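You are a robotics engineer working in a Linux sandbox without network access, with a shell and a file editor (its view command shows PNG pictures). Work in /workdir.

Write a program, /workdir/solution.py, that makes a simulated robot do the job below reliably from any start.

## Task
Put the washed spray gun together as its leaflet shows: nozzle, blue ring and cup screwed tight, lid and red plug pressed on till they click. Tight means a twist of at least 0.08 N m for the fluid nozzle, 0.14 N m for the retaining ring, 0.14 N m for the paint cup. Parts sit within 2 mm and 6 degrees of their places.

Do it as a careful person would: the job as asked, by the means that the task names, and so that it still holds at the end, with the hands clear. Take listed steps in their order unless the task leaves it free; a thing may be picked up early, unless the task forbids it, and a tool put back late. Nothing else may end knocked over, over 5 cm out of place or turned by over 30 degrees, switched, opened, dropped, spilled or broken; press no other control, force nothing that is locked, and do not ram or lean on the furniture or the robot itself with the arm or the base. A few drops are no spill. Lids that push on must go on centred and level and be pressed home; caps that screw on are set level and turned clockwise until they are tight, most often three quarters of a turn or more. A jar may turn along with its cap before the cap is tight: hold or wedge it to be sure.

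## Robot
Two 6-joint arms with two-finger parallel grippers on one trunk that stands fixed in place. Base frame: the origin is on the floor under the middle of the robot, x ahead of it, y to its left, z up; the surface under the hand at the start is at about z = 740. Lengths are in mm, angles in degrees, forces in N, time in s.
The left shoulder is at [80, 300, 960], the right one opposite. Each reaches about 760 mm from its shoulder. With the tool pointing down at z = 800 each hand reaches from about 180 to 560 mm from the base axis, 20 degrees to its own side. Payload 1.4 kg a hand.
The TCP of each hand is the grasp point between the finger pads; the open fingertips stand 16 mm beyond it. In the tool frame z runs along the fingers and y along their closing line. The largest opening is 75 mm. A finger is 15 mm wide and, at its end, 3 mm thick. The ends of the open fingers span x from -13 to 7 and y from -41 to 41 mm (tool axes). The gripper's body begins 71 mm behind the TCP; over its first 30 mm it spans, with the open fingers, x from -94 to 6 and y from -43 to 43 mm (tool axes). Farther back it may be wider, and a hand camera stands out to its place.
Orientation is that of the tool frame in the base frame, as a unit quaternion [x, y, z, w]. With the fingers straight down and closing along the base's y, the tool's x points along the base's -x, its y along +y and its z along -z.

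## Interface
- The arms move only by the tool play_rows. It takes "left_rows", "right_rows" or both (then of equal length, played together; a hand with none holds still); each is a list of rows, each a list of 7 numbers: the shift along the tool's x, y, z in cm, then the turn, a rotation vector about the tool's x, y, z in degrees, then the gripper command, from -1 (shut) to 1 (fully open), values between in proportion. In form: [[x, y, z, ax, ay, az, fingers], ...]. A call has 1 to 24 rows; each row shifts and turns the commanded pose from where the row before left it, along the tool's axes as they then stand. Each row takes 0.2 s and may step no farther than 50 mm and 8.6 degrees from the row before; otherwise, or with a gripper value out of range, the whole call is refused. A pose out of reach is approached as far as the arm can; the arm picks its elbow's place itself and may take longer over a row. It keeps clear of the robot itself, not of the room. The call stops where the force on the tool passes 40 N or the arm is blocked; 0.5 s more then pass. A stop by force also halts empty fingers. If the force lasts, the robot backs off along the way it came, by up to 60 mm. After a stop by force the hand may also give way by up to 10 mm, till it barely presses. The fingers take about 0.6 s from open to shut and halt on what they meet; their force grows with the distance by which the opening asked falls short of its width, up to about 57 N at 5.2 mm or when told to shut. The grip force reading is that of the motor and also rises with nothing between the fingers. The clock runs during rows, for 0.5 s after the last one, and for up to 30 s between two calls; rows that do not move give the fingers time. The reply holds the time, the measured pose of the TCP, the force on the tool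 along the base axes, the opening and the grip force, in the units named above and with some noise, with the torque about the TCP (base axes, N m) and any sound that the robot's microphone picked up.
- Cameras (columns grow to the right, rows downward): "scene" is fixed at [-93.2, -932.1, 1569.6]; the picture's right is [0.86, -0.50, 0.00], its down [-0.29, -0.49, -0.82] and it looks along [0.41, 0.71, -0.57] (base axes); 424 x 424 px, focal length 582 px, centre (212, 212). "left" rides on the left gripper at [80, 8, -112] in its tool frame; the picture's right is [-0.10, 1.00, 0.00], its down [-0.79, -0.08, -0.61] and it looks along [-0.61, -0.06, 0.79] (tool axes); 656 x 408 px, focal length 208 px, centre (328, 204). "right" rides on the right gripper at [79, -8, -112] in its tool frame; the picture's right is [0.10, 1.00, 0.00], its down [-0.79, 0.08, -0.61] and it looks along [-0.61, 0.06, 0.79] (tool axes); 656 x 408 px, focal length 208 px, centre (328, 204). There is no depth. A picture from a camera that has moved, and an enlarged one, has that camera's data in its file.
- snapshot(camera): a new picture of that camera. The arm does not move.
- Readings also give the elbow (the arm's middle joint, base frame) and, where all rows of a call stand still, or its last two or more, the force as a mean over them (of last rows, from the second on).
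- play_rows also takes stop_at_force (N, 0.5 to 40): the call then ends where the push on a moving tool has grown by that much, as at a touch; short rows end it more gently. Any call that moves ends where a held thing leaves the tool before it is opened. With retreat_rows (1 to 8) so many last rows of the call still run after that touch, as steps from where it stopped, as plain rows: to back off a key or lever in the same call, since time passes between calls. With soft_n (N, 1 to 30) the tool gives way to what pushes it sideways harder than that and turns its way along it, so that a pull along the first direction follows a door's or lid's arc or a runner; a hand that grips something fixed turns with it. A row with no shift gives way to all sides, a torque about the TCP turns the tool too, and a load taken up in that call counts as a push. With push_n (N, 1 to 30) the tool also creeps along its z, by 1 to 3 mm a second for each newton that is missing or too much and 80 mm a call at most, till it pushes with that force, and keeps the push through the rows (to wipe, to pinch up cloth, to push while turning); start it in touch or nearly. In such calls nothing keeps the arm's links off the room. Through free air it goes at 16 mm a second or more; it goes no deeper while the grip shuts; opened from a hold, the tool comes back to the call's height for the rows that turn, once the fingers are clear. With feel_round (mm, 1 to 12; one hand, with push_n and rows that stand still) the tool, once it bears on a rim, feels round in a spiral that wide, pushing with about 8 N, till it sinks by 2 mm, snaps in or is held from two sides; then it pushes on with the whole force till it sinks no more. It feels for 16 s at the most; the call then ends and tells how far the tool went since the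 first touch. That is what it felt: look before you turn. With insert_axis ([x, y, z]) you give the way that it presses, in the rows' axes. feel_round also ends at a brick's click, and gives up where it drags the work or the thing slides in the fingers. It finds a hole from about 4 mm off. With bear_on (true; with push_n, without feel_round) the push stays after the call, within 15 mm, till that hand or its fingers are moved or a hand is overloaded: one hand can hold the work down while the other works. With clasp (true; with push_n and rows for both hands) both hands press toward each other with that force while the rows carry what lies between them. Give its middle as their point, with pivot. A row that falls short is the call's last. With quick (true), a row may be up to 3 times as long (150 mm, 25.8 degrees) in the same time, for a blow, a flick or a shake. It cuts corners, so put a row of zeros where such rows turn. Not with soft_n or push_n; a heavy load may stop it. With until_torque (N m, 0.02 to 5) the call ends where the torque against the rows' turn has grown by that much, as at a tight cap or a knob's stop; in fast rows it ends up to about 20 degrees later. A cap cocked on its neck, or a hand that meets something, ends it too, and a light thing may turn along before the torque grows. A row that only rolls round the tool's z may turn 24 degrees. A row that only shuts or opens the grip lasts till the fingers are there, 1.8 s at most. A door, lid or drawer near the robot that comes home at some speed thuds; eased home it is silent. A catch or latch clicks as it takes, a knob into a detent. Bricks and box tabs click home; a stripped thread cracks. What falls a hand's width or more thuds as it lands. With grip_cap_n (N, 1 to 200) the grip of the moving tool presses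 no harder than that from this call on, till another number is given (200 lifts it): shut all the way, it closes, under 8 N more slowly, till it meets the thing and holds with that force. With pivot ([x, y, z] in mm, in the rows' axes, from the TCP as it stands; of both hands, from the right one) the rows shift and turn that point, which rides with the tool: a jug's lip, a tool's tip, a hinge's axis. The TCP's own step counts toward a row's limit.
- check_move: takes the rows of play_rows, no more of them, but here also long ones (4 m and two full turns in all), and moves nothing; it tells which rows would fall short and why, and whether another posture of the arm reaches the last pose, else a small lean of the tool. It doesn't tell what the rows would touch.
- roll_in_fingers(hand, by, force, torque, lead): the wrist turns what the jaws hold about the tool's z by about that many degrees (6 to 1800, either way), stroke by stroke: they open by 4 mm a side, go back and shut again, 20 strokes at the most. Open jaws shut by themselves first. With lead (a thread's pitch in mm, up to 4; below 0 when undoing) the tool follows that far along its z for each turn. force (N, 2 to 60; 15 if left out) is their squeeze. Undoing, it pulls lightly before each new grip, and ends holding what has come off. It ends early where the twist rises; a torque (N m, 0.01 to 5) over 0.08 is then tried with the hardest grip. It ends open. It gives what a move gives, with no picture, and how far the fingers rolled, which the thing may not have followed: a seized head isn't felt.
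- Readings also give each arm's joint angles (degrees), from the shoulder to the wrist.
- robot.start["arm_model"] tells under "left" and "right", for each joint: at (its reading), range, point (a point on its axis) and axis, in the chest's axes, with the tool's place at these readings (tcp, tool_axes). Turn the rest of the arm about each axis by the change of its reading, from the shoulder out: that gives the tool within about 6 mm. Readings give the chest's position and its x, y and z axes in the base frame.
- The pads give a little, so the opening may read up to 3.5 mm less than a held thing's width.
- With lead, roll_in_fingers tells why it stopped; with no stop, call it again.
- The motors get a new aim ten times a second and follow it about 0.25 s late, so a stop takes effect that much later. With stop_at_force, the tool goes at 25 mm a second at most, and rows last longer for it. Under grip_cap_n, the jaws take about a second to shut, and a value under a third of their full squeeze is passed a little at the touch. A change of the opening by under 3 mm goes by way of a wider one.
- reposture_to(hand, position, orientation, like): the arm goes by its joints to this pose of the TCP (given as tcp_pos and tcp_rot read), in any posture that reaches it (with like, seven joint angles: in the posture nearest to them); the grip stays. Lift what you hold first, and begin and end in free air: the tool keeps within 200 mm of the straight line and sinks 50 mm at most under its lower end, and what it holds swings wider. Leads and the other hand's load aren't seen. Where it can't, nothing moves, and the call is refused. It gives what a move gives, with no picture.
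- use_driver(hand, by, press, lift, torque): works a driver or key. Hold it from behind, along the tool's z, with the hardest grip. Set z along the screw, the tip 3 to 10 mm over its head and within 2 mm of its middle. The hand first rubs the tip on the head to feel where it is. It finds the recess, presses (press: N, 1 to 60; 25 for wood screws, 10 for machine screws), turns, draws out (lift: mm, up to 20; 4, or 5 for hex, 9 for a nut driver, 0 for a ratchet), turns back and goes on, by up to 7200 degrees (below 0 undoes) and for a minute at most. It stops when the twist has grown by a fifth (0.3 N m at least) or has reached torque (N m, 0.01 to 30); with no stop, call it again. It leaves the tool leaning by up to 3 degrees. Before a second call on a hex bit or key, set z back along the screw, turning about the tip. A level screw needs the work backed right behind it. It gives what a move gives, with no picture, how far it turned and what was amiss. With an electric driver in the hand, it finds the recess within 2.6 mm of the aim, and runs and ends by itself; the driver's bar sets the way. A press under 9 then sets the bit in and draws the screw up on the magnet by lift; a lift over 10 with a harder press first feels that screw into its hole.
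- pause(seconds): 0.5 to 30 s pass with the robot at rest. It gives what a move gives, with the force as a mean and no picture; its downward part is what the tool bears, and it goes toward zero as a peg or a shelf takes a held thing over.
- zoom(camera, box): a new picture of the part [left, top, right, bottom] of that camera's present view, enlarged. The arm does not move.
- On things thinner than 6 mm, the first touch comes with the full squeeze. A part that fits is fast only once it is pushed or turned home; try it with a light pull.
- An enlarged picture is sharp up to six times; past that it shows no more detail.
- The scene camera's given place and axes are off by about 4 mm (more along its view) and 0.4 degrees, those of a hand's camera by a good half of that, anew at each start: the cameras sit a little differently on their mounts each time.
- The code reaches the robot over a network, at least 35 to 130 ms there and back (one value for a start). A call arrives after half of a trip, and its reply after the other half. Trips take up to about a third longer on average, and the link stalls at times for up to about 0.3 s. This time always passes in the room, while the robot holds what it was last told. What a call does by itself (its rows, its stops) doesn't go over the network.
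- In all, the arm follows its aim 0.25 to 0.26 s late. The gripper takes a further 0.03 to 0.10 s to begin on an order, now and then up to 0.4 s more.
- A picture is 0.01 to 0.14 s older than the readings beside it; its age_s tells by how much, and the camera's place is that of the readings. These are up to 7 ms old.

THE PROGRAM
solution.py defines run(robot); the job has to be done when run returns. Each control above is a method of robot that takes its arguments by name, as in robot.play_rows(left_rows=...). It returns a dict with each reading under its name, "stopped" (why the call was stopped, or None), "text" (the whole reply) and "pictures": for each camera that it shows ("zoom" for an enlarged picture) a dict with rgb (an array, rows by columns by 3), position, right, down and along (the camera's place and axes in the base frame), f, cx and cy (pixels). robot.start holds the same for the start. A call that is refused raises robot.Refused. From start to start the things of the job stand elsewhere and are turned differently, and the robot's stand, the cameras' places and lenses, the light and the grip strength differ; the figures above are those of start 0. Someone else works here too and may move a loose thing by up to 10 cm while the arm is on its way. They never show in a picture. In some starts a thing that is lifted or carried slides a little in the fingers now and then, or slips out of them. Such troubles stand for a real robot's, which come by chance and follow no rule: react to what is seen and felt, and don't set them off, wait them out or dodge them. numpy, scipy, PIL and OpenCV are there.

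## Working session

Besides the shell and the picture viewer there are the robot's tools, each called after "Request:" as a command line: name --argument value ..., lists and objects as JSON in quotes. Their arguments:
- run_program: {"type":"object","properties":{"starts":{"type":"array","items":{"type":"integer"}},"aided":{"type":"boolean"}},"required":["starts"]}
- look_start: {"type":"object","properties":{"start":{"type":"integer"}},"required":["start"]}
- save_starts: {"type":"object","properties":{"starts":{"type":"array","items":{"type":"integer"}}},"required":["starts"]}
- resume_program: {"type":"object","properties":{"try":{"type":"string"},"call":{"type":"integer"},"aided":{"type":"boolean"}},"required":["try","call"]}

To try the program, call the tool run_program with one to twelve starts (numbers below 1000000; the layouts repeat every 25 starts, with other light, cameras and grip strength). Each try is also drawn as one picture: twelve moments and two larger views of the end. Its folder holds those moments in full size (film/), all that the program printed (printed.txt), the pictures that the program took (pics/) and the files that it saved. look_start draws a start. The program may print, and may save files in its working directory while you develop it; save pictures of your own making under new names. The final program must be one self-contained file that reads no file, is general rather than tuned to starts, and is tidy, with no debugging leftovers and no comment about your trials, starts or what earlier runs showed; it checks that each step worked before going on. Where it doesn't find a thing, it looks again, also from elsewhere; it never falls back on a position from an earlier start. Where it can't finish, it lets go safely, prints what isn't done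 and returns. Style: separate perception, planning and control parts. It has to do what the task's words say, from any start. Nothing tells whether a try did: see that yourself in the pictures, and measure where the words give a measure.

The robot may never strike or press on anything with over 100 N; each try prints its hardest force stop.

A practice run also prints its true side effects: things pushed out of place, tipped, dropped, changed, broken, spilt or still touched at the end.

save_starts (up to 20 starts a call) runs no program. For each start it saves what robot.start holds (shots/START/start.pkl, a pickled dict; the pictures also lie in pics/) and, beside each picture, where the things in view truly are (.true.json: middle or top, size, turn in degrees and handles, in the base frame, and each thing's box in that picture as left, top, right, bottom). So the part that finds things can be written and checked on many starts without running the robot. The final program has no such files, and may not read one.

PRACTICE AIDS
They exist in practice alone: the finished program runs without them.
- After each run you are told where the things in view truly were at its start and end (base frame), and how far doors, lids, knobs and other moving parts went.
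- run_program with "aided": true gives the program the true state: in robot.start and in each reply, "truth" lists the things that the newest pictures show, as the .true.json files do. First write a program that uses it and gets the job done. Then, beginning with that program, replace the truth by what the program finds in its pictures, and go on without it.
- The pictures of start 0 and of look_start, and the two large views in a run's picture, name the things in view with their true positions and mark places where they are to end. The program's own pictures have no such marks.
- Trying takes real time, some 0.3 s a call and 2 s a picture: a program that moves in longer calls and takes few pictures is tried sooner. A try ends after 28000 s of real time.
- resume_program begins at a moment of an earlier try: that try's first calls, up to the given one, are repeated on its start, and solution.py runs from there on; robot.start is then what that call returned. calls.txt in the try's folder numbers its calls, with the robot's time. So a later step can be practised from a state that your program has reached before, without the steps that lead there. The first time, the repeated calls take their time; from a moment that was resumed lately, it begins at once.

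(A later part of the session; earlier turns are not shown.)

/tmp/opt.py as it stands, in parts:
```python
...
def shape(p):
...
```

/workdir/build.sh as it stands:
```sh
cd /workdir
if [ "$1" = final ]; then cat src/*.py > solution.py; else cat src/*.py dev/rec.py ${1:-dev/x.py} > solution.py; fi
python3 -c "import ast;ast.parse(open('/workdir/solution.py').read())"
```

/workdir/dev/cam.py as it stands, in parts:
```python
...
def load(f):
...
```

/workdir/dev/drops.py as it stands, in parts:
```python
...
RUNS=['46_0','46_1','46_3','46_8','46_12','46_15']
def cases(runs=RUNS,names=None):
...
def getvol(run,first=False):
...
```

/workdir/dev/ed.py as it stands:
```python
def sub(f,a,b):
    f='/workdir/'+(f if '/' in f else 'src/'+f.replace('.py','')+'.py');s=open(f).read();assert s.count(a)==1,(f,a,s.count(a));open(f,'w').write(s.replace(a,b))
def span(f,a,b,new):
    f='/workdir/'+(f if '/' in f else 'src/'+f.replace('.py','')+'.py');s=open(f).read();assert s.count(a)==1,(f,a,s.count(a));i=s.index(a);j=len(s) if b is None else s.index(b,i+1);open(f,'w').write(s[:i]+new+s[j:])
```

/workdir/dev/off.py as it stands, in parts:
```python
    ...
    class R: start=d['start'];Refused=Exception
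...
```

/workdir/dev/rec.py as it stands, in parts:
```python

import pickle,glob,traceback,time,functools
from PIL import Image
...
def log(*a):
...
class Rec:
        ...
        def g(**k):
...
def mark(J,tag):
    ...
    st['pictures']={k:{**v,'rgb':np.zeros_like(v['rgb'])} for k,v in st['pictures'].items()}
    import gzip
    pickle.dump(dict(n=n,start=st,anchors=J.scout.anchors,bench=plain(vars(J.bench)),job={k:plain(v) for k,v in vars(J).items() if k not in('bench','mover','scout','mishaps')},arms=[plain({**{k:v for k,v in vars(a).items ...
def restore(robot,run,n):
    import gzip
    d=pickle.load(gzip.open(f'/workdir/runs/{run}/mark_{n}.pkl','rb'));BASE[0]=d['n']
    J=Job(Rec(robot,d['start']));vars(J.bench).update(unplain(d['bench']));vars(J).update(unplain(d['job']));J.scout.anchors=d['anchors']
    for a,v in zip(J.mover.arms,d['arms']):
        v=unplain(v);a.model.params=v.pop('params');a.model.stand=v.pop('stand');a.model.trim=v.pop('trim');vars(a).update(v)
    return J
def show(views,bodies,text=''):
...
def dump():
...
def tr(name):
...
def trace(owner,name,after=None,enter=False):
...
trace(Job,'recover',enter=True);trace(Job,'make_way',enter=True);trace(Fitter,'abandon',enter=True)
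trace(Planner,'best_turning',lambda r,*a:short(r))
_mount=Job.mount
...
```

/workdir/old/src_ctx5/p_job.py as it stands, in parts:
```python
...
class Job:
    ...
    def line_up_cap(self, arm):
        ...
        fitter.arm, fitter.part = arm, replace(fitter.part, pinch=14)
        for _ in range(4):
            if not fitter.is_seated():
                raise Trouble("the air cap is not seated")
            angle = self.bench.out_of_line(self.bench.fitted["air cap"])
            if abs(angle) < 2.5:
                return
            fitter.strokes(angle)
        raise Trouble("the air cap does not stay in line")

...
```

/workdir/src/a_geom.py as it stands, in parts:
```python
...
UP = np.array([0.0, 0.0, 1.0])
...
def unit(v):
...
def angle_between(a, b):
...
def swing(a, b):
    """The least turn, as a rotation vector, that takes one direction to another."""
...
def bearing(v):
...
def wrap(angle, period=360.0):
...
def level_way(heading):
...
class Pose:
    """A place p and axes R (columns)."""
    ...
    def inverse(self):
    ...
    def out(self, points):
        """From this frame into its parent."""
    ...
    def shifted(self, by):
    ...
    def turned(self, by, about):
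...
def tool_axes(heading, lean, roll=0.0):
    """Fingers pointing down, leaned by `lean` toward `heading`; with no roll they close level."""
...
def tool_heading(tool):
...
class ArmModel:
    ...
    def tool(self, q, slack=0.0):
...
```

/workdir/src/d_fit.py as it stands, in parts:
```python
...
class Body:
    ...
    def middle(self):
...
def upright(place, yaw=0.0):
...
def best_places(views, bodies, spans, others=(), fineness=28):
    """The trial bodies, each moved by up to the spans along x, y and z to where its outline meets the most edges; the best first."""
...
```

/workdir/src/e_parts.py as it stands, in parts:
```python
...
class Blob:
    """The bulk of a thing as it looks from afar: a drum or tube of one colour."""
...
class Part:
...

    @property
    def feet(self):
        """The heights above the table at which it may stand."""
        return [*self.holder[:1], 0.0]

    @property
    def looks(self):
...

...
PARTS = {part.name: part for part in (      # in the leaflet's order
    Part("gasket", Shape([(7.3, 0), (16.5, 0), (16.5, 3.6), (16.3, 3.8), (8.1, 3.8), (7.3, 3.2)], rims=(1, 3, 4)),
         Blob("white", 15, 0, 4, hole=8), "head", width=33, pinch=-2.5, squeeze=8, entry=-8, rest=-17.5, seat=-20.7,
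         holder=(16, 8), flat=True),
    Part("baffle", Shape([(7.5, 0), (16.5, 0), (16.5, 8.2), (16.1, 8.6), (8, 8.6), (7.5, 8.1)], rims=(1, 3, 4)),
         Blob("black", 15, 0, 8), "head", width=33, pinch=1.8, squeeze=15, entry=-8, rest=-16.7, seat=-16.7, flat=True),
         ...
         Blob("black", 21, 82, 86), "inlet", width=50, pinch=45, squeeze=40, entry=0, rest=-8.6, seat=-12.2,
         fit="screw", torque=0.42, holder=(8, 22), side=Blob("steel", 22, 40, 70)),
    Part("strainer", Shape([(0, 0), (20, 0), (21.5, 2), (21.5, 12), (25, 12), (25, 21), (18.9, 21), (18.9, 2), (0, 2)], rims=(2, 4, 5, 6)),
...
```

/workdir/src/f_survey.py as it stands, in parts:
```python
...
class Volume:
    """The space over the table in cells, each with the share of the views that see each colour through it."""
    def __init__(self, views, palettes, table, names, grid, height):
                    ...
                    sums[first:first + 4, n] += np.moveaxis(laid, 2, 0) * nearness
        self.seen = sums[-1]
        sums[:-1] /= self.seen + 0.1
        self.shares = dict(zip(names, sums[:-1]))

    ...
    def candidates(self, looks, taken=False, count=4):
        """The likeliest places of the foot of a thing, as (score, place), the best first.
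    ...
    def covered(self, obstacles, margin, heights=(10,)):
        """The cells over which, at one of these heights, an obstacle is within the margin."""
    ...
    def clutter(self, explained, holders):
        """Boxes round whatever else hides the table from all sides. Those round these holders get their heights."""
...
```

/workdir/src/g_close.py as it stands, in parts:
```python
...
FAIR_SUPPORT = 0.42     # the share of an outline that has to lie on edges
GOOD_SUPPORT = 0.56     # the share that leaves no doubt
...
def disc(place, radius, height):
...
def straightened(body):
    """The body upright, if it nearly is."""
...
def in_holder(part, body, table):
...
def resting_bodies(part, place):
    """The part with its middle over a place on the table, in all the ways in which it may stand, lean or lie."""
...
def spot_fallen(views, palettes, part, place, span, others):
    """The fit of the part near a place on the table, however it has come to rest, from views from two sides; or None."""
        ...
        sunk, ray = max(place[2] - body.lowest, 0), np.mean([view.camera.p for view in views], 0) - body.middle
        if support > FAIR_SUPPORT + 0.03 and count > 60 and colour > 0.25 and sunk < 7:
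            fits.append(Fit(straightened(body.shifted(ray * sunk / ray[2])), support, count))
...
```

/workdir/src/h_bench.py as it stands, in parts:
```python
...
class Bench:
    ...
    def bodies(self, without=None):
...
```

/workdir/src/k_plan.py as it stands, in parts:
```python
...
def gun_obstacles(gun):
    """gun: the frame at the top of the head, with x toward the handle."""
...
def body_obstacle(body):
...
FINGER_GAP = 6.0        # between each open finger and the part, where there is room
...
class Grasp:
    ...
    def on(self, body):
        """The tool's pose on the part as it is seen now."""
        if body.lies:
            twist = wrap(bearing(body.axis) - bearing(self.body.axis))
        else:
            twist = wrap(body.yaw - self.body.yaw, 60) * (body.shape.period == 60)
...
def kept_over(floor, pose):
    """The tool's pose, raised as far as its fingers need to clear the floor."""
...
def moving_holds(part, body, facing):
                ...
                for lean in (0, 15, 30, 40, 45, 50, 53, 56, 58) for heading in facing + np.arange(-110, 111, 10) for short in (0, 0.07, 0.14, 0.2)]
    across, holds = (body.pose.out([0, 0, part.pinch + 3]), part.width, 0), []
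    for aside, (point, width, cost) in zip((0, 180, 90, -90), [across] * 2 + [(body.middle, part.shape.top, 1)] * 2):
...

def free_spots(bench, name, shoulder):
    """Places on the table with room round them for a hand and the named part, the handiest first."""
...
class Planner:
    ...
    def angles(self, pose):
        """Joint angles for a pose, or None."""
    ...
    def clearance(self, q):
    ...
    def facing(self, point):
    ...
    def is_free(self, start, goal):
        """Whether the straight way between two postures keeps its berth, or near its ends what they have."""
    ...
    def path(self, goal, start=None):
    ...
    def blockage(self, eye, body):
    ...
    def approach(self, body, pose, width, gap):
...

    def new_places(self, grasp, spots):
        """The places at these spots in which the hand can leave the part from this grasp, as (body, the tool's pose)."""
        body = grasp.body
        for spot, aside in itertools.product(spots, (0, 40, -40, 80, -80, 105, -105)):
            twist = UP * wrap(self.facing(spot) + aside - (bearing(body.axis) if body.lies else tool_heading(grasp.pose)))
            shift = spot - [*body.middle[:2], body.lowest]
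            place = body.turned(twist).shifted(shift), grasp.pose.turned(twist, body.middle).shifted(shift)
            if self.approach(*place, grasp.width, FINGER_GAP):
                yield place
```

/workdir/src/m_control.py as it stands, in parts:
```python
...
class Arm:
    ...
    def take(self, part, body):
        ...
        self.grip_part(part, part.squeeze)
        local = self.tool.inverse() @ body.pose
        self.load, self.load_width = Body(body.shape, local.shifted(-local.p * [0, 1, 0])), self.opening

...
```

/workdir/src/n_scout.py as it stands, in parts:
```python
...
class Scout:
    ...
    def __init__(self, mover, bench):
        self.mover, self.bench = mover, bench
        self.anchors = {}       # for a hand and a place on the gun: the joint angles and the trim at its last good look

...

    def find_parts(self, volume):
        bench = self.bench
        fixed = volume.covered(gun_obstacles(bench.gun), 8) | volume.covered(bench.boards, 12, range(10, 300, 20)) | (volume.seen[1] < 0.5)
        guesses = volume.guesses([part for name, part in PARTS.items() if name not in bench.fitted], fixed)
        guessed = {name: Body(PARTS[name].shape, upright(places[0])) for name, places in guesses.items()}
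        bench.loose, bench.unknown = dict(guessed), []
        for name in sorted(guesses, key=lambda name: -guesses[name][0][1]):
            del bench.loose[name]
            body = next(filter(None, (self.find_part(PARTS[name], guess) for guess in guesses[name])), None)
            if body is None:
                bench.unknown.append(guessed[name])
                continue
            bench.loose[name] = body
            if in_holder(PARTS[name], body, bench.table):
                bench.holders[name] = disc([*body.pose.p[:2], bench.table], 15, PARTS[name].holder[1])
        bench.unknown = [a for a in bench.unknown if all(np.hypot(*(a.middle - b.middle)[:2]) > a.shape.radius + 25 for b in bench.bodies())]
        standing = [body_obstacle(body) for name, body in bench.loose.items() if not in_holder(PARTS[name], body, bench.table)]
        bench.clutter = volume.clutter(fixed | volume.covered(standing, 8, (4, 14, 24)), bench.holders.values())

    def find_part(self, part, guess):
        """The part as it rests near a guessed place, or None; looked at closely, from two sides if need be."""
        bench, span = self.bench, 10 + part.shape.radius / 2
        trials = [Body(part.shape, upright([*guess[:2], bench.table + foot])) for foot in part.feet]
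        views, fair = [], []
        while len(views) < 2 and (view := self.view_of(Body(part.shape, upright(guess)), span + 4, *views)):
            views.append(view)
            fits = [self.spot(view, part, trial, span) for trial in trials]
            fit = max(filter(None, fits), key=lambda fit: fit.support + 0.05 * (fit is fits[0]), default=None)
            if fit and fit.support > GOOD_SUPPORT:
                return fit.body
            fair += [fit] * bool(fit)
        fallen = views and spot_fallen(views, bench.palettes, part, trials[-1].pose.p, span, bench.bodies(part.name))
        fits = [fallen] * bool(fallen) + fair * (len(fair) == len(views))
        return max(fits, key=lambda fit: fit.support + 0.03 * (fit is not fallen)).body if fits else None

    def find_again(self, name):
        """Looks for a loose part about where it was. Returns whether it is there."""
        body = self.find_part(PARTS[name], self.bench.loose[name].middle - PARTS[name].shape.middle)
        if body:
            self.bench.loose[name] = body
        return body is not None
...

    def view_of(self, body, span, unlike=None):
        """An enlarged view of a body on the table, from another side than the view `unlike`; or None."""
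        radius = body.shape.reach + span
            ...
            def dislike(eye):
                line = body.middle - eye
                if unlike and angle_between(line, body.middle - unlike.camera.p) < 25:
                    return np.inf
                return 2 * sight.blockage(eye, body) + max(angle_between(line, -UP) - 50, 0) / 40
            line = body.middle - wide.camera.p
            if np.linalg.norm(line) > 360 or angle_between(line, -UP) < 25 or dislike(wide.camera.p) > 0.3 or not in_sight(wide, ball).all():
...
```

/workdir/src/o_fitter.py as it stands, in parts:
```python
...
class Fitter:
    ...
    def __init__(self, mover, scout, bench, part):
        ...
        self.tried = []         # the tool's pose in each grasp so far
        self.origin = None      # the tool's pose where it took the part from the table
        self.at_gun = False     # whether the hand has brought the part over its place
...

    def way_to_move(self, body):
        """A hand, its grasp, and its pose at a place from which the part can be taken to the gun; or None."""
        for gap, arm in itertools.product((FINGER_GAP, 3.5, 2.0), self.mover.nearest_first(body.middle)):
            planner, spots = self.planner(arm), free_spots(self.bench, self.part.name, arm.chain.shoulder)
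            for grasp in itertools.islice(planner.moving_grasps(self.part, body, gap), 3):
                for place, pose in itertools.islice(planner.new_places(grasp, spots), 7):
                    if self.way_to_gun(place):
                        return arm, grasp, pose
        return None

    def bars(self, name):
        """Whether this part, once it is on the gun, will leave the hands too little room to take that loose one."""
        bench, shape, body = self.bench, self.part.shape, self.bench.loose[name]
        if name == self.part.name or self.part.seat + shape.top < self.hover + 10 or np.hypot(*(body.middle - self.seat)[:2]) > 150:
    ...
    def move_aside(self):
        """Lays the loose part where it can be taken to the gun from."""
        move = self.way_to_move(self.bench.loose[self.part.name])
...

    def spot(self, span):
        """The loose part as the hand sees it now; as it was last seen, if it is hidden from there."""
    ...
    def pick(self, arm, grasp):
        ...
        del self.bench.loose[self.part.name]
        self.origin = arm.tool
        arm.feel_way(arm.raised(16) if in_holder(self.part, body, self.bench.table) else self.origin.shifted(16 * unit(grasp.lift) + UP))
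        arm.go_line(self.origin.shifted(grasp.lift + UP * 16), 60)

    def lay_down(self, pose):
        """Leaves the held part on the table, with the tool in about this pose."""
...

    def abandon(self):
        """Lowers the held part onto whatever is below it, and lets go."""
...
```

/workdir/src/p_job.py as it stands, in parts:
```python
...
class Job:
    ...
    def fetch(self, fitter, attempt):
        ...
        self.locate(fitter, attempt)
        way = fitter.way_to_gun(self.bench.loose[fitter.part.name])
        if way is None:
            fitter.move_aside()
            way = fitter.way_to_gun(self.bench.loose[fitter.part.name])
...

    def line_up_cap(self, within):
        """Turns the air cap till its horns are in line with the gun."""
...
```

```bash
cd /workdir && sed -n 100,114p src/a_geom.py && python3 - <<'EOF'
import sys;sys.path.insert(0,'dev')
from ed import *
sub('d_fit','''    @property
    def lowest(self):''','''    @property
    def on_head(self):
        return self.tilt > 155

    @property
    def lowest(self):''')
sub('g_close',"if support > FAIR_SUPPORT + 0.03 and count > 60","if support > FAIR_SUPPORT and count > 60")
sub('n_scout','''        self.anchors = {}       # for''','''        self.first_look = None  # the space over the table as the first survey saw it
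        self.anchors = {}       # for''')
span('n_scout','    def find_parts(self','    def spot(self','''    def find_parts(self, volume):
        bench = self.bench
        fixed = volume.covered(gun_obstacles(bench.gun), 8) | volume.covered(bench.boards, 12, range(10, 300, 20)) | volume.unseen
        bench.loose, bench.unknown = {name: body for name, body in bench.loose.items() if self.is_in_place(name)}, []
        guesses = self.guesses(volume, fixed)
        guessed = {name: Body(PARTS[name].shape, upright(places[0])) for name, places in guesses.items()}
        bench.loose.update(guessed)
        for name in sorted(guesses, key=lambda name: -guesses[name][0][1]):
            del bench.loose[name]
            body = self.find_part(PARTS[name], guesses[name])
            if body is None:
                bench.unknown.append(guessed[name])
                continue
            bench.loose[name] = body
            if in_holder(PARTS[name], body, bench.table):
                bench.holders[name] = disc([*body.pose.p[:2], bench.table], 15, PARTS[name].holder[1])
        bench.unknown = [a for a in bench.unknown if all(np.hypot(*(a.middle - b.middle)[:2]) > a.shape.radius + 25 for b in bench.bodies())]
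        standing = [body_obstacle(body) for name, body in bench.loose.items() if not in_holder(PARTS[name], body, bench.table)]
        bench.clutter = volume.clutter(fixed | volume.covered(standing, 8, (4, 14, 24)), bench.holders.values())
        self.first_look = self.first_look or volume

    def guesses(self, volume, fixed):
        """Places for each part that is missing, the likeliest first; those where something new has turned up come before all."""
        bench = self.bench
        known = volume.covered(map(body_obstacle, bench.loose.values()), 3)
        guesses = volume.guesses([part for name, part in PARTS.items() if name not in bench.loose and name not in bench.fitted], fixed | known)
        if self.first_look:
            gains = volume.gains(self.first_look)
            for name, places in guesses.items():
                places[:0] = [place for score, place in gains.candidates(PARTS[name].looks, known | volume.unseen, 3) if score > 0.04]
        return guesses

    def find_part(self, part, guesses):
        """The part as it rests near one of these places, or None."""
        fits = []
        for guess in guesses:
            fits += self.look_over(part, guess)
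            if any(fit.support > GOOD_SUPPORT for fit in fits):
                break
        return max(fits, key=lambda fit: fit.support + 0.04 * (fit.body.tilt < 6)).body if fits else None

    def look_over(self, part, guess):
        """Fits of the part near a place, from more sides the less sure they are. Once work has begun, it may well have fallen over."""
        bench, span = self.bench, 10 + part.shape.radius / 2
        trials = [Body(part.shape, upright([*guess[:2], bench.table + foot])) for foot in part.feet]
        views, standing, fallen = [], [], None
        while len(views) < 3 and (view := self.view_of(Body(part.shape, upright(guess)), span + 4, *views)):
            views.append(view)
            fits = [self.spot(view, part, trial, span) for trial in trials]
            standing.append(max(filter(None, fits), key=lambda fit: fit.support + 0.05 * (fit is fits[0]), default=None))
            if standing[-1] and standing[-1].support > GOOD_SUPPORT + 0.06 * bool(self.first_look and not part.flat):
                return standing[-1:]
            if len(views) > 1:
                fallen = spot_fallen(views, bench.palettes, part, trials[-1].pose.p, span, bench.bodies(part.name))
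                if not fallen or fallen.support > GOOD_SUPPORT:
                    break
        return [fallen] * bool(fallen) + standing * all(standing)

    def find_again(self, name):
        """Looks for a loose part about where it was. Returns whether it is there."""
        body = self.find_part(PARTS[name], [self.bench.loose[name].middle - PARTS[name].shape.middle])
        if body:
            self.bench.loose[name] = body
        return body is not None

''')
sub('n_scout','''    def view_of(self, body, span, unlike=None):
        """An enlarged view of a body on the table, from another side than the view `unlike`; or None."""''','''    def view_of(self, body, span, *unlike):
        """An enlarged view of a body on the table, from another side than the views `unlike`; or None."""''')
sub('n_scout','''                if unlike and angle_between(line, body.middle - unlike.camera.p) < 25:
                    return np.inf
                return 2 * sight.blockage(eye, body) + max(angle_between(line, -UP) - 50, 0) / 40
''','''                apart = min((angle_between(line, body.middle - view.camera.p) for view in unlike), default=90)
                if apart < 20:
                    return np.inf
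                return 2 * sight.blockage(eye, body) + max(angle_between(line, -UP) - 50, 0) / 40 + max(42 - apart, 0) / 40
''')
sub('f_survey','''        self.seen = sums[-1]
''','''        self.seen = sums[-1]
        self.unseen = self.seen[1] < 0.5
''')
sub('m_control','''        local = self.tool.inverse() @ body.pose
        self.load, self.load_width = Body(body.shape, local.shifted(-local.p * [0, 1, 0])), self.opening''','''        self.held, self.load_width = body, self.opening
        self.load = self.load.shifted(-self.load.middle * [0, 1, 0])''')
sub('k_plan','''        if body.lies:
            twist = wrap(bearing(body.axis) - bearing(self.body.axis))
''','''        if body.lies:
            twist = wrap(bearing(body.axis) - bearing(self.body.axis)) * (not body.on_head)
''')
span('k_plan','''    across, holds = (body.pose.out''','def free_spots','''    across, by_ends = (body.pose.out([0, 0, part.pinch + 3]), part.width, 0), (body.middle, part.shape.top, 1)
    if body.on_head:
        ways = [(heading, across) for heading in facing + np.arange(-100, 101, 20)]
    else:
        ways = zip(bearing(body.axis) + np.array([0, 180, 90, -90]), [across] * 2 + [by_ends] * 2 * (part.shape.top < 60))
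    holds = []
    for (heading, (point, width, cost)), lean in itertools.product(ways, (-42, -34, *range(-20, 51, 10))):
        axes = tool_axes(heading, lean)
        holds.append((kept_over(body.lowest, Pose(point - axes @ [0, 0, 11], axes)), width, cost + 3 * (body.on_head and lean > -30)))
    return holds


''')
span('k_plan','    def new_places(self',None,'''    def new_places(self, grasp, spots):
        """The same grasp at those of these spots where the hand can leave the part. One on its head is laid on its side, if it can be."""
        body, pose, ahead = grasp.body, grasp.pose, level_way(tool_heading(grasp.pose))
        if body.on_head and pose.R[:, 2] @ ahead < -0.5:
            body, pose = body.turned(swing(body.axis, ahead)), pose.turned(swing(body.axis, ahead), body.middle)
        heading = bearing(body.axis) if body.lies and not body.on_head else tool_heading(pose)
        lowest = body.lowest + pose.p[2] - kept_over(body.lowest, pose).p[2]
        for spot, aside in itertools.product(spots, (0, 40, -40, 80, -80, 105, -105)):
            twist, shift = UP * wrap(self.facing(spot) + aside - heading), spot - [*body.middle[:2], lowest]
            if take := self.approach(body.turned(twist).shifted(shift), pose.turned(twist, body.middle).shifted(shift), grasp.width, FINGER_GAP):
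                yield take[1]
''')
span('o_fitter','    def way_to_move','    def bars','''    def way_to_move(self, body):
        """A hand, its grasp, and that grasp at a handier place, if possible one from which the part can be taken to the gun; or None."""
        first = None
        for gap, arm in itertools.product((FINGER_GAP, 3.5, 2.0), self.mover.nearest_first(body.middle)):
            planner, spots = self.planner(arm), free_spots(self.bench, self.part.name, arm.chain.shoulder)
            for grasp in itertools.islice(planner.moving_grasps(self.part, body, gap), 3):
                for place in itertools.islice(planner.new_places(grasp, spots), 7):
                    first = first or (arm, grasp, place)
                    if self.way_to_gun(place.body):
                        return arm, grasp, place
        return first

''')
sub('o_fitter','"""Lays the loose part where it can be taken to the gun from."""','"""Lays the loose part down in a handier place."""')
sub('o_fitter','''        self.origin = None      # the tool's pose where it took the part from the table''','''        self.origin = None      # the grasp as it was made on the table''')
sub('o_fitter','''        self.origin = arm.tool
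        arm.feel_way(arm.raised(16) if in_holder(self.part, body, self.bench.table) else self.origin.shifted(16 * unit(grasp.lift) + UP))
        arm.go_line(self.origin.shifted(grasp.lift + UP * 16), 60)
''','''        self.origin = replace(grasp, pose=arm.tool)
        arm.feel_way(arm.raised(16) if in_holder(self.part, body, self.bench.table) else arm.tool.shifted(16 * unit(grasp.lift) + UP))
        arm.go_line(self.origin.pose.shifted(grasp.lift + UP * 16), 60)
''')
span('o_fitter','    def lay_down','    def abandon','''    def lay_down(self, place):
        """Leaves the held part on the table, about as this grasp has it."""
        arm, above = self.arm, place.pose.shifted(20 * unit(place.lift))
        arm.model.trim, self.at_gun = np.zeros(3), False
        self.mover.travel(arm, place.pose.shifted(place.lift))
        arm.go_line(above, 40)
        arm.settle(above, across=1.0, height=2.0)
        arm.touch_down(place.pose.shifted(-4 * UP))
        self.bench.loose[self.part.name] = straightened(arm.held)
        arm.set_opening(place.opening)
        arm.go_line(arm.tool.shifted(place.lift), 40)

    def put_away(self):
        """Leaves the held part where it was taken from, or else at a free spot."""
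        spots = free_spots(self.bench, self.part.name, self.arm.chain.shoulder)
        place = self.origin or next(self.planner(self.arm).new_places(self.grasp, spots), None)
        if place is None:
            raise Trouble(f"there is no place for the {self.part.name}")
        self.lay_down(place)

''')
span('p_job','''        way = fitter.way_to_gun(self.bench.loose[fitter.part.name])
        if way is None:
            fitter.move_aside()''','    def line_up_cap','''        for _ in range(4):
            if way := fitter.way_to_gun(self.bench.loose[fitter.part.name]):
                return fitter.pick(*way)
            fitter.move_aside()
        raise Trouble("no hand can take it to the gun")

''')
EOF
grep -n "touch_down" src/*.py
```

```text
        r = turn(by)
        return Pose(about + r @ (self.p - about), r @ self.R)


def tool_axes(heading, lean, roll=0.0):
    """Fingers pointing down, leaned by `lean` toward `heading`; with no roll they close level."""
    down = np.diag([-1.0, 1.0, -1.0])
    return turn([0, 0, heading]) @ turn([0, -lean, 0]) @ down @ turn([0, 0, roll])


def tool_heading(tool):
    return bearing(np.cross(tool.R[:, 1], UP))


@dataclass
src/m_control.py:185:    def touch_down(self, goal):
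src/o_fitter.py:118:        arm.touch_down(place.pose.shifted(-4 * UP))
src/o_fitter.py:199:            self.arm.touch_down(self.holding(part.rest - 2.5 * (part.pinch > 0)))
```

```bash
cd /workdir && python3 - <<'EOF'
import sys;sys.path.insert(0,'dev')
from ed import *
sub('o_fitter','place.pose.shifted(20 * unit(place.lift))','place.pose.shifted(UP * min(place.lift[2] / 2, 20))')
sub('dev/rec.py',"trace(Planner,'best_turning'","trace(Scout,'guesses',lambda r,s,*a:' '.join(f'{n}:'+','.join('%d/%d'%tuple(p[:2]) for p in g) for n,g in r.items()) if s.first_look else None)\ntrace(Planner,'best_turning'")
sub('dev/rec.py',"anchors=J.scout.anchors,","anchors=J.scout.anchors,")
sub('dev/rec.py',"J.scout.anchors=d['anchors']\n","J.scout.anchors=d['anchors']\n    if os.path.exists(f'/workdir/runs/{run}/first.npz'):\n        z=np.load(f'/workdir/runs/{run}/first.npz');v=J.scout.first_look=Volume.__new__(Volume);v.shares={k:np.float32(z[k])/255 for k in z.files};np.savez_compressed('first.npz',**z)\n")
sub('dev/rec.py',"import pickle,glob,","import os,pickle,glob,")
sub('dev/rec.py',"    import gzip\n    pickle.dump(","    import gzip\n    if J.scout.first_look and not os.path.exists('first.npz'): np.savez_compressed('first.npz',**{k:np.uint8(np.clip(v,0,1)*255) for k,v in J.scout.first_look.shares.items()})\n    pickle.dump(")
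EOF
cat > dev/xslip.py <<'EOF'
RESUME=None
SLIP={}
_pick=Fitter.pick
def pick(F,arm,grasp):
    _pick(F,arm,grasp)
    if not SLIP:
        rng=SLIP['rng']=np.random.default_rng(int(abs(F.bench.places['head'].pose.p[0]*1000)))
        SLIP['names']=list(rng.choice(['nozzle','air cap','ring','filter','cup','plug'],3,replace=False))+[rng.choice(['gasket','baffle','strainer','lid'])];log('SLIP PLAN',SLIP['names'])
    name,rng=F.part.name,SLIP['rng']
    if name in SLIP['names'] and not RESUME:
        SLIP['names'].remove(name);P=F.mover.planner(arm,name)
        for _ in range(12):
            pose=arm.tool.turned(arm.tool.R[:,1]*rng.uniform(-35,35),arm.held.middle).shifted(np.array([*rng.uniform(-6,6,2),rng.uniform(-20,10)]));q=P.angles(pose)
            if q is not None and P.clearance(q)>5 and P.is_free(arm.q,q): arm.go_joints([q],[20]);break
        at=arm.held.middle;arm.grip=2*(arm.opening+12)/75-1;arm.play([],rest=3,grip_cap_n=200);arm.load=None;log('EVENT dropped',name,at,tr(name));arm.grip=-1.0;arm.play([],rest=3)
        raise Trouble('the part slipped out of the fingers')
Fitter.pick=pick
EOF
sh build.sh dev/xslip.py && cat > /tmp/b.py <<'EOF'
import sys;sys.path.insert(0,'/workdir/dev')
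from drops import *
for run in RUNS:
    v,fixed=getvol(run);g=v.gains(getvol(run,True))
    for _,_,n,_,c,tilt,_ in cases([run]):
        C=g.candidates(PARTS[n].looks,v.seen[1]<.5,3)
        if tilt>5 or n in('nozzle','baffle','gasket'): print(run,n,'t%d'%tilt,[(round(s,2),int(np.linalg.norm(p[:2]-c[:2]))) for s,p in C])
EOF
python3 /tmp/b.py
```

```text
46_0 baffle t0 [(0.35, 533), (0.25, 323), (0.2, 505)]
46_0 nozzle t124 [(0.27, 650), (0.24, 617), (0.22, 645)]
46_0 ring t36 [(0.26, 2), (0.09, 29), (0.09, 588)]
46_0 plug t90 [(0.39, 2), (0.13, 14), (0.04, 453)]
46_0 filter t90 [(0.64, 1), (0.45, 387), (0.29, 378)]
46_1 nozzle t124 [(0.39, 3), (0.23, 562), (0.15, 575)]
46_1 air cap t129 [(0.36, 3), (0.25, 389), (0.1, 402)]
46_1 plug t180 [(0.39, 2), (0.04, 594), (0.04, 516)]
46_1 filter t91 [(0.43, 4), (0.29, 379), (0.25, 11)]
46_1 cup t90 [(0.22, 35), (0.12, 524), (0.1, 22)]
46_3 gasket t0 [(0.68, 3), (0.12, 368), (0.1, 369)]
46_3 baffle t0 [(0.22, 134), (0.11, 343), (0.11, 7)]
46_3 nozzle t124 [(0.49, 1), (0.18, 104), (0.14, 115)]
46_3 plug t90 [(0.4, 4), (0.16, 12), (0.08, 341)]
46_3 filter t90 [(0.62, 3), (0.36, 293), (0.2, 126)]
46_3 cup t90 [(0.14, 30), (0.13, 345), (0.12, 449)]
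46_8 gasket t0 [(0.67, 1), (0.1, 216), (0.06, 214)]
46_8 baffle t0 [(0.2, 4), (0.07, 719), (0.07, 183)]
46_8 nozzle t0 [(0.28, 502), (0.2, 134), (0.18, 234)]
46_8 ring t180 [(0.34, 6), (0.09, 22), (0.02, 72)]
46_8 filter t90 [(0.57, 1), (0.19, 15), (0.19, 35)]
46_8 cup t90 [(0.17, 14), (0.15, 180), (0.12, 132)]
46_12 baffle t0 [(0.3, 2), (0.21, 250), (0.19, 402)]
46_12 nozzle t0 [(0.43, 2), (0.36, 468), (0.29, 258)]
46_12 plug t90 [(0.72, 6), (0.38, 11), (0.07, 809)]
46_12 filter t90 [(0.48, 0), (0.42, 281), (0.34, 272)]
46_12 cup t97 [(0.2, 27), (0.12, 451), (0.12, 28)]
46_15 gasket t0 [(0.62, 2), (0.12, 478), (0.04, 453)]
46_15 nozzle t124 [(0.46, 2), (0.22, 555), (0.21, 100)]
46_15 plug t180 [(0.17, 4), (0.03, 473), (0.02, 618)]
46_15 filter t89 [(0.44, 3), (0.27, 14), (0.17, 89)]
46_15 cup t95 [(0.17, 61), (0.16, 19), (0.14, 41)]
```

```bash
cd /workdir && cat > /tmp/b.py <<'EOF'
import sys;sys.path.insert(0,'/workdir/dev')
from drops import *
for run in RUNS[1:]:
    v,fixed=getvol(run);g=v.gains(getvol(run,True))
    for _,_,n,_,c,tilt,_ in cases([run],['cup']):
        for r,h in ((30,15),(36,15),(42,15),(36,8)):
            C=g.candidates([(Blob('steel',r,25-h,25+h),0)],v.seen[1]<.5,3)
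            print(run,r,h,[(round(s,2),int(np.linalg.norm(p[:2]-c[:2]))) for s,p in C])
EOF
python3 /tmp/b.py
```

```text
46_1 30 15 [(0.25, 30), (0.11, 13), (0.11, 523)]
46_1 36 15 [(0.25, 29), (0.1, 17), (0.08, 522)]
46_1 42 15 [(0.23, 28), (0.06, 519), (0.06, 24)]
46_1 36 8 [(0.25, 32), (0.11, 14), (0.08, 519)]
46_3 30 15 [(0.18, 24), (0.1, 344), (0.08, 16)]
46_3 36 15 [(0.2, 19), (0.09, 343), (0.06, 25)]
46_3 42 15 [(0.2, 14), (0.07, 341), (0.03, 437)]
46_3 36 8 [(0.2, 21), (0.08, 346), (0.06, 25)]
46_8 30 15 [(0.21, 12), (0.11, 181), (0.1, 132)]
46_8 36 15 [(0.2, 12), (0.09, 186), (0.07, 129)]
46_8 42 15 [(0.18, 13), (0.06, 191), (0.05, 128)]
46_8 36 8 [(0.2, 16), (0.08, 186), (0.07, 126)]
46_12 30 15 [(0.15, 23), (0.12, 27), (0.1, 450)]
46_12 36 15 [(0.16, 5), (0.07, 445), (0.06, 391)]
46_12 42 15 [(0.19, 6), (0.05, 443), (0.04, 387)]
46_12 36 8 [(0.15, 7), (0.07, 448), (0.06, 391)]
46_15 30 15 [(0.15, 22), (0.13, 38), (0.08, 464)]
46_15 36 15 [(0.13, 25), (0.12, 37), (0.06, 464)]
46_15 42 15 [(0.1, 33), (0.1, 25), (0.04, 464)]
46_15 36 8 [(0.14, 27), (0.13, 42), (0.05, 464)]
```

```bash
cd /workdir && python3 - <<'EOF'
import sys;sys.path.insert(0,'dev')
from ed import *
sub('e_parts','side=Blob("steel", 22, 40, 70))','side=Blob("steel", 36, 35, 65))')
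sub('g_close','''    fits = []
    for body in best_places(views, resting_bodies(part, place), (span + 6, span + 6, 24), others''','''    fits, span = [], span + 3 + part.shape.reach / 4
    for body in best_places(views, resting_bodies(part, place), (span, span, 24), others''')
EOF
sh build.sh dev/xslip.py
```

```text
(no output)
```

Request:
run_program --starts '[32,33,34,35]'

```text
start 32: the program ran to its end; ended at 2294 s after 1231 calls; force stops 0; side effects: none; picture: runs/047_start32/film.png
truly, at the start (base frame, mm): head gasket middle [455.0, 142.0, 758.0], turned -90.0 degrees; air baffle middle [327.0, 80.0, 744.0], turned -64.0 degrees; air cap middle [571.0, 16.0, 757.0], turned -118.0 degrees; stick filter middle [535.0, -235.0, 765.0], turned -90.0 degrees; paint strainer middle [336.0, -120.0, 750.0], turned -83.0 degrees; fluid nozzle middle [638.0, 217.0, 751.0], turned -57.0 degrees; retaining ring middle [533.0, 119.0, 752.0], turned -99.0 degrees; paint cup middle [535.0, -290.0, 790.0], turned -90.0 degrees; cup lid middle [334.0, -257.0, 751.0], turned -64.0 degrees; vent plug middle [620.0, -225.0, 755.0], turned -90.0 degrees; holly diamond middle [500.0, 300.0, 746.0], turned -7.0 degrees; walnut diamond middle [495.0, 370.0, 746.0], turned 5.0 degrees; walnut diamond middle [610.0, 300.0, 746.0], turned 3.0 degrees; holly diamond middle [605.0, 370.0, 746.0], turned -4.0 degrees; padauk square middle [705.0, 295.0, 746.0], turned -95.0 degrees; candle stand top middle [590.0, 545.0, 753.0], turned -90.0 degrees
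truly, at the end (base frame, mm): air cap middle [475.0, -61.0, 930.0], turned -92.0 degrees; retaining ring middle [475.0, -60.0, 908.0], turned 167.0 degrees; paint cup middle [475.0, -145.0, 898.0], turned -71.0 degrees; cup lid middle [475.0, -145.0, 946.0], turned -53.0 degrees; vent plug middle [672.0, -237.0, 747.0], turned -53.0 degrees; spray gun leaflet middle [766.0, -61.0, 873.0], turned -84.0 degrees; walnut diamond middle [495.0, 370.0, 746.0], turned 5.0 degrees; holly diamond middle [500.0, 300.0, 746.0], turned -7.0 degrees; holly diamond middle [605.0, 370.0, 746.0], turned -4.0 degrees; walnut diamond middle [610.0, 300.0, 746.0], turned 3.0 degrees; candle stand top middle [590.0, 545.0, 753.0], turned -90.0 degrees
Could not fit the air cap: the part slipped out of the fingers
Could not fit the ring: the part slipped out of the fingers
Could not fit the strainer: the part slipped out of the fingers
Could not fit the strainer: the strainer is not where it was
Could not fit the strainer: a move was stopped
Could not fit the plug: the part slipped out of the fingers
~~~~~~~~~~~~~~~~~~~~~~
TypeError: can't multiply sequence by non-int of type 'numpy.bool'

done 9

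start 33: the program ran to its end; ended at 1026 s after 635 calls; force stops 0; side effects: none; picture: runs/047_start33/film.png
truly, at the start (base frame, mm): head gasket middle [455.0, 142.0, 758.0], turned -90.0 degrees; air baffle middle [534.0, 171.0, 744.0], turned -119.0 degrees; air cap middle [640.0, 114.0, 757.0], turned -98.0 degrees; stick filter middle [535.0, -235.0, 765.0], turned -90.0 degrees; paint strainer middle [446.0, -241.0, 750.0], turned -56.0 degrees; fluid nozzle middle [644.0, 211.0, 751.0], turned -116.0 degrees; retaining ring middle [555.0, 106.0, 752.0], turned -73.0 degrees; paint cup middle [535.0, -290.0, 790.0], turned -90.0 degrees; cup lid middle [439.0, -341.0, 751.0], turned -93.0 degrees; vent plug middle [620.0, -225.0, 755.0], turned -90.0 degrees; holly diamond middle [500.0, 300.0, 746.0], turned -7.0 degrees; walnut diamond middle [495.0, 370.0, 746.0], turned 5.0 degrees; walnut diamond middle [610.0, 300.0, 746.0], turned 3.0 degrees; holly diamond middle [605.0, 370.0, 746.0], turned -4.0 degrees; padauk square middle [705.0, 295.0, 746.0], turned -95.0 degrees; candle stand top middle [590.0, 545.0, 753.0], turned -90.0 degrees
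truly, at the end (base frame, mm): air cap middle [475.0, -61.0, 930.0], turned -90.0 degrees; stick filter middle [526.0, -247.0, 768.0], turned 122.0 degrees; paint strainer middle [446.0, -241.0, 750.0], turned -56.0 degrees; retaining ring middle [475.0, -60.0, 908.0], turned -72.0 degrees; paint cup middle [535.0, -292.0, 790.0], turned -90.0 degrees; cup lid middle [439.0, -341.0, 751.0], turned -93.0 degrees; vent plug middle [620.0, -225.0, 755.0], turned -90.0 degrees; walnut diamond middle [495.0, 370.0, 746.0], turned 5.0 degrees; holly diamond middle [500.0, 300.0, 746.0], turned -7.0 degrees; spray gun leaflet middle [821.0, -120.0, 873.0], turned -90.0 degrees; holly diamond middle [605.0, 370.0, 746.0], turned -4.0 degrees; walnut diamond middle [610.0, 300.0, 746.0], turned 3.0 degrees; candle stand top middle [590.0, 545.0, 753.0], turned -90.0 degrees
Could not fit the gasket: the part slipped out of the fingers
Could not fit the filter: the part slipped out of the fingers
~~~~~~~~~~~~~~~~~~~~~~
TypeError: can't multiply sequence by non-int of type 'numpy.bool'

done 5

start 34: the program ran to its end; ended at 556 s after 348 calls; force stops 0; side effects: none; picture: runs/047_start34/film.png
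truly, at the start (base frame, mm): head gasket middle [455.0, 142.0, 758.0], turned -90.0 degrees; air baffle middle [570.0, 238.0, 744.0], turned -127.0 degrees; air cap middle [399.0, 63.0, 757.0], turned -109.0 degrees; stick filter middle [535.0, -235.0, 765.0], turned -90.0 degrees; paint strainer middle [349.0, -157.0, 750.0], turned -98.0 degrees; fluid nozzle middle [631.0, 105.0, 751.0], turned -61.0 degrees; retaining ring middle [560.0, 92.0, 752.0], turned -91.0 degrees; paint cup middle [535.0, -290.0, 790.0], turned -90.0 degrees; cup lid middle [374.0, -293.0, 751.0], turned -108.0 degrees; vent plug middle [620.0, -225.0, 755.0], turned -90.0 degrees; holly diamond middle [500.0, 300.0, 746.0], turned -7.0 degrees; walnut diamond middle [495.0, 370.0, 746.0], turned 5.0 degrees; walnut diamond middle [610.0, 300.0, 746.0], turned 3.0 degrees; holly diamond middle [605.0, 370.0, 746.0], turned -4.0 degrees; padauk square middle [705.0, 295.0, 746.0], turned -95.0 degrees; candle stand top middle [590.0, 545.0, 753.0], turned -90.0 degrees
truly, at the end (base frame, mm): head gasket middle [475.0, -60.0, 902.0], turned -98.0 degrees; air baffle middle [475.0, -60.0, 908.0], turned -156.0 degrees; air cap middle [399.0, 63.0, 757.0], turned -109.0 degrees; stick filter middle [535.0, -235.0, 765.0], turned -90.0 degrees; paint strainer middle [349.0, -157.0, 750.0], turned -98.0 degrees; fluid nozzle middle [663.0, 77.0, 747.0], turned -168.0 degrees; retaining ring middle [560.0, 92.0, 752.0], turned -91.0 degrees; paint cup middle [535.0, -290.0, 790.0], turned -90.0 degrees; cup lid middle [374.0, -293.0, 751.0], turned -108.0 degrees; vent plug middle [620.0, -225.0, 755.0], turned -90.0 degrees; walnut diamond middle [610.0, 300.0, 746.0], turned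 3.0 degrees; padauk square middle [705.0, 295.0, 746.0], turned -95.0 degrees; spray gun leaflet middle [780.0, -51.0, 873.0], turned -89.0 degrees; holly diamond middle [500.0, 300.0, 746.0], turned -7.0 degrees; holly diamond middle [605.0, 370.0, 746.0], turned -4.0 degrees; padauk square middle [705.0, 373.0, 746.0], turned -88.0 degrees
Could not fit the gasket: the part slipped out of the fingers
Could not fit the nozzle: the part slipped out of the fingers
~~~~~~~~~~~~~~~~~~~~~~
TypeError: can't multiply sequence by non-int of type 'numpy.bool'

done 2

start 35: the program ran to its end; ended at 777 s after 437 calls; force stops 0; side effects: none; picture: runs/047_start35/film.png
truly, at the start (base frame, mm): head gasket middle [455.0, 142.0, 758.0], turned -90.0 degrees; air baffle middle [515.0, 227.0, 744.0], turned -74.0 degrees; air cap middle [645.0, 102.0, 757.0], turned -126.0 degrees; stick filter middle [535.0, -235.0, 765.0], turned -90.0 degrees; paint strainer middle [406.0, -243.0, 750.0], turned -80.0 degrees; fluid nozzle middle [384.0, 234.0, 751.0], turned -129.0 degrees; retaining ring middle [577.0, 223.0, 752.0], turned -82.0 degrees; paint cup middle [535.0, -290.0, 790.0], turned -90.0 degrees; cup lid middle [442.0, -325.0, 751.0], turned -79.0 degrees; vent plug middle [620.0, -225.0, 755.0], turned -90.0 degrees; holly diamond middle [500.0, 300.0, 746.0], turned -7.0 degrees; walnut diamond middle [495.0, 370.0, 746.0], turned 5.0 degrees; walnut diamond middle [610.0, 300.0, 746.0], turned 3.0 degrees; holly diamond middle [605.0, 370.0, 746.0], turned -4.0 degrees; padauk square middle [705.0, 295.0, 746.0], turned -95.0 degrees; candle stand top middle [590.0, 545.0, 753.0], turned -90.0 degrees
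truly, at the end (base frame, mm): head gasket middle [475.0, -60.0, 902.0], turned -109.0 degrees; air baffle middle [475.0, -60.0, 908.0], turned -102.0 degrees; air cap middle [547.0, -90.0, 755.0], turned -18.0 degrees; stick filter middle [535.0, -235.0, 765.0], turned -90.0 degrees; paint strainer middle [406.0, -243.0, 750.0], turned -80.0 degrees; fluid nozzle middle [475.0, -60.0, 925.0], turned -131.0 degrees; retaining ring middle [577.0, 223.0, 752.0], turned -82.0 degrees; paint cup middle [535.0, -290.0, 790.0], turned -90.0 degrees; cup lid middle [442.0, -325.0, 751.0], turned -79.0 degrees; vent plug middle [620.0, -225.0, 755.0], turned -90.0 degrees; walnut diamond middle [495.0, 370.0, 746.0], turned 5.0 degrees; holly diamond middle [500.0, 300.0, 746.0], turned -7.0 degrees; holly diamond middle [605.0, 370.0, 746.0], turned -4.0 degrees; walnut diamond middle [610.0, 300.0, 746.0], turned 3.0 degrees; spray gun leaflet middle [802.0, 28.0, 873.0], turned -93.0 degrees; candle stand top middle [590.0, 545.0, 753.0], turned -90.0 degrees
Could not fit the air cap: the part slipped out of the fingers
Could not fit the air cap: a move was stopped
Could not get clear: the part slipped out of the fingers
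~~~~~~~~~~~~~~~~~~~~~~
TypeError: can't multiply sequence by non-int of type 'numpy.bool'

done 3
```

```bash
cd /workdir && ls && cat build.sh && wc -l src/*.py && cat dev/x.py && cat dev/xslip.py
```

```text
build.sh
cache
dev
old
pics
runs
shots
solution.py
src
start0
cd /workdir
if [ "$1" = final ]; then cat src/*.py > solution.py; else cat src/*.py dev/rec.py ${1:-dev/x.py} > solution.py; fi
python3 -c "import ast;ast.parse(open('/workdir/solution.py').read())"
   302 src/a_geom.py
   142 src/b_calib.py
    84 src/c_table.py
   324 src/d_fit.py
   120 src/e_parts.py
   165 src/f_survey.py
   101 src/g_close.py
    51 src/h_bench.py
   376 src/k_plan.py
   321 src/m_control.py
   249 src/n_scout.py
   375 src/o_fitter.py
   165 src/p_job.py
  2775 total
RESUME=None
RESUME=None
SLIP={}
_pick=Fitter.pick
def pick(F,arm,grasp):
    _pick(F,arm,grasp)
    if not SLIP:
        rng=SLIP['rng']=np.random.default_rng(int(abs(F.bench.places['head'].pose.p[0]*1000)))
        SLIP['names']=list(rng.choice(['nozzle','air cap','ring','filter','cup','plug'],3,replace=False))+[rng.choice(['gasket','baffle','strainer','lid'])];log('SLIP PLAN',SLIP['names'])
    name,rng=F.part.name,SLIP['rng']
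    if name in SLIP['names'] and not RESUME:
        SLIP['names'].remove(name);P=F.mover.planner(arm,name)
        for _ in range(12):
            pose=arm.tool.turned(arm.tool.R[:,1]*rng.uniform(-35,35),arm.held.middle).shifted(np.array([*rng.uniform(-6,6,2),rng.uniform(-20,10)]));q=P.angles(pose)
            if q is not None and P.clearance(q)>5 and P.is_free(arm.q,q): arm.go_joints([q],[20]);break
        at=arm.held.middle;arm.grip=2*(arm.opening+12)/75-1;arm.play([],rest=3,grip_cap_n=200);arm.load=None;log('EVENT dropped',name,at,tr(name));arm.grip=-1.0;arm.play([],rest=3)
        raise Trouble('the part slipped out of the fingers')
Fitter.pick=pick
```

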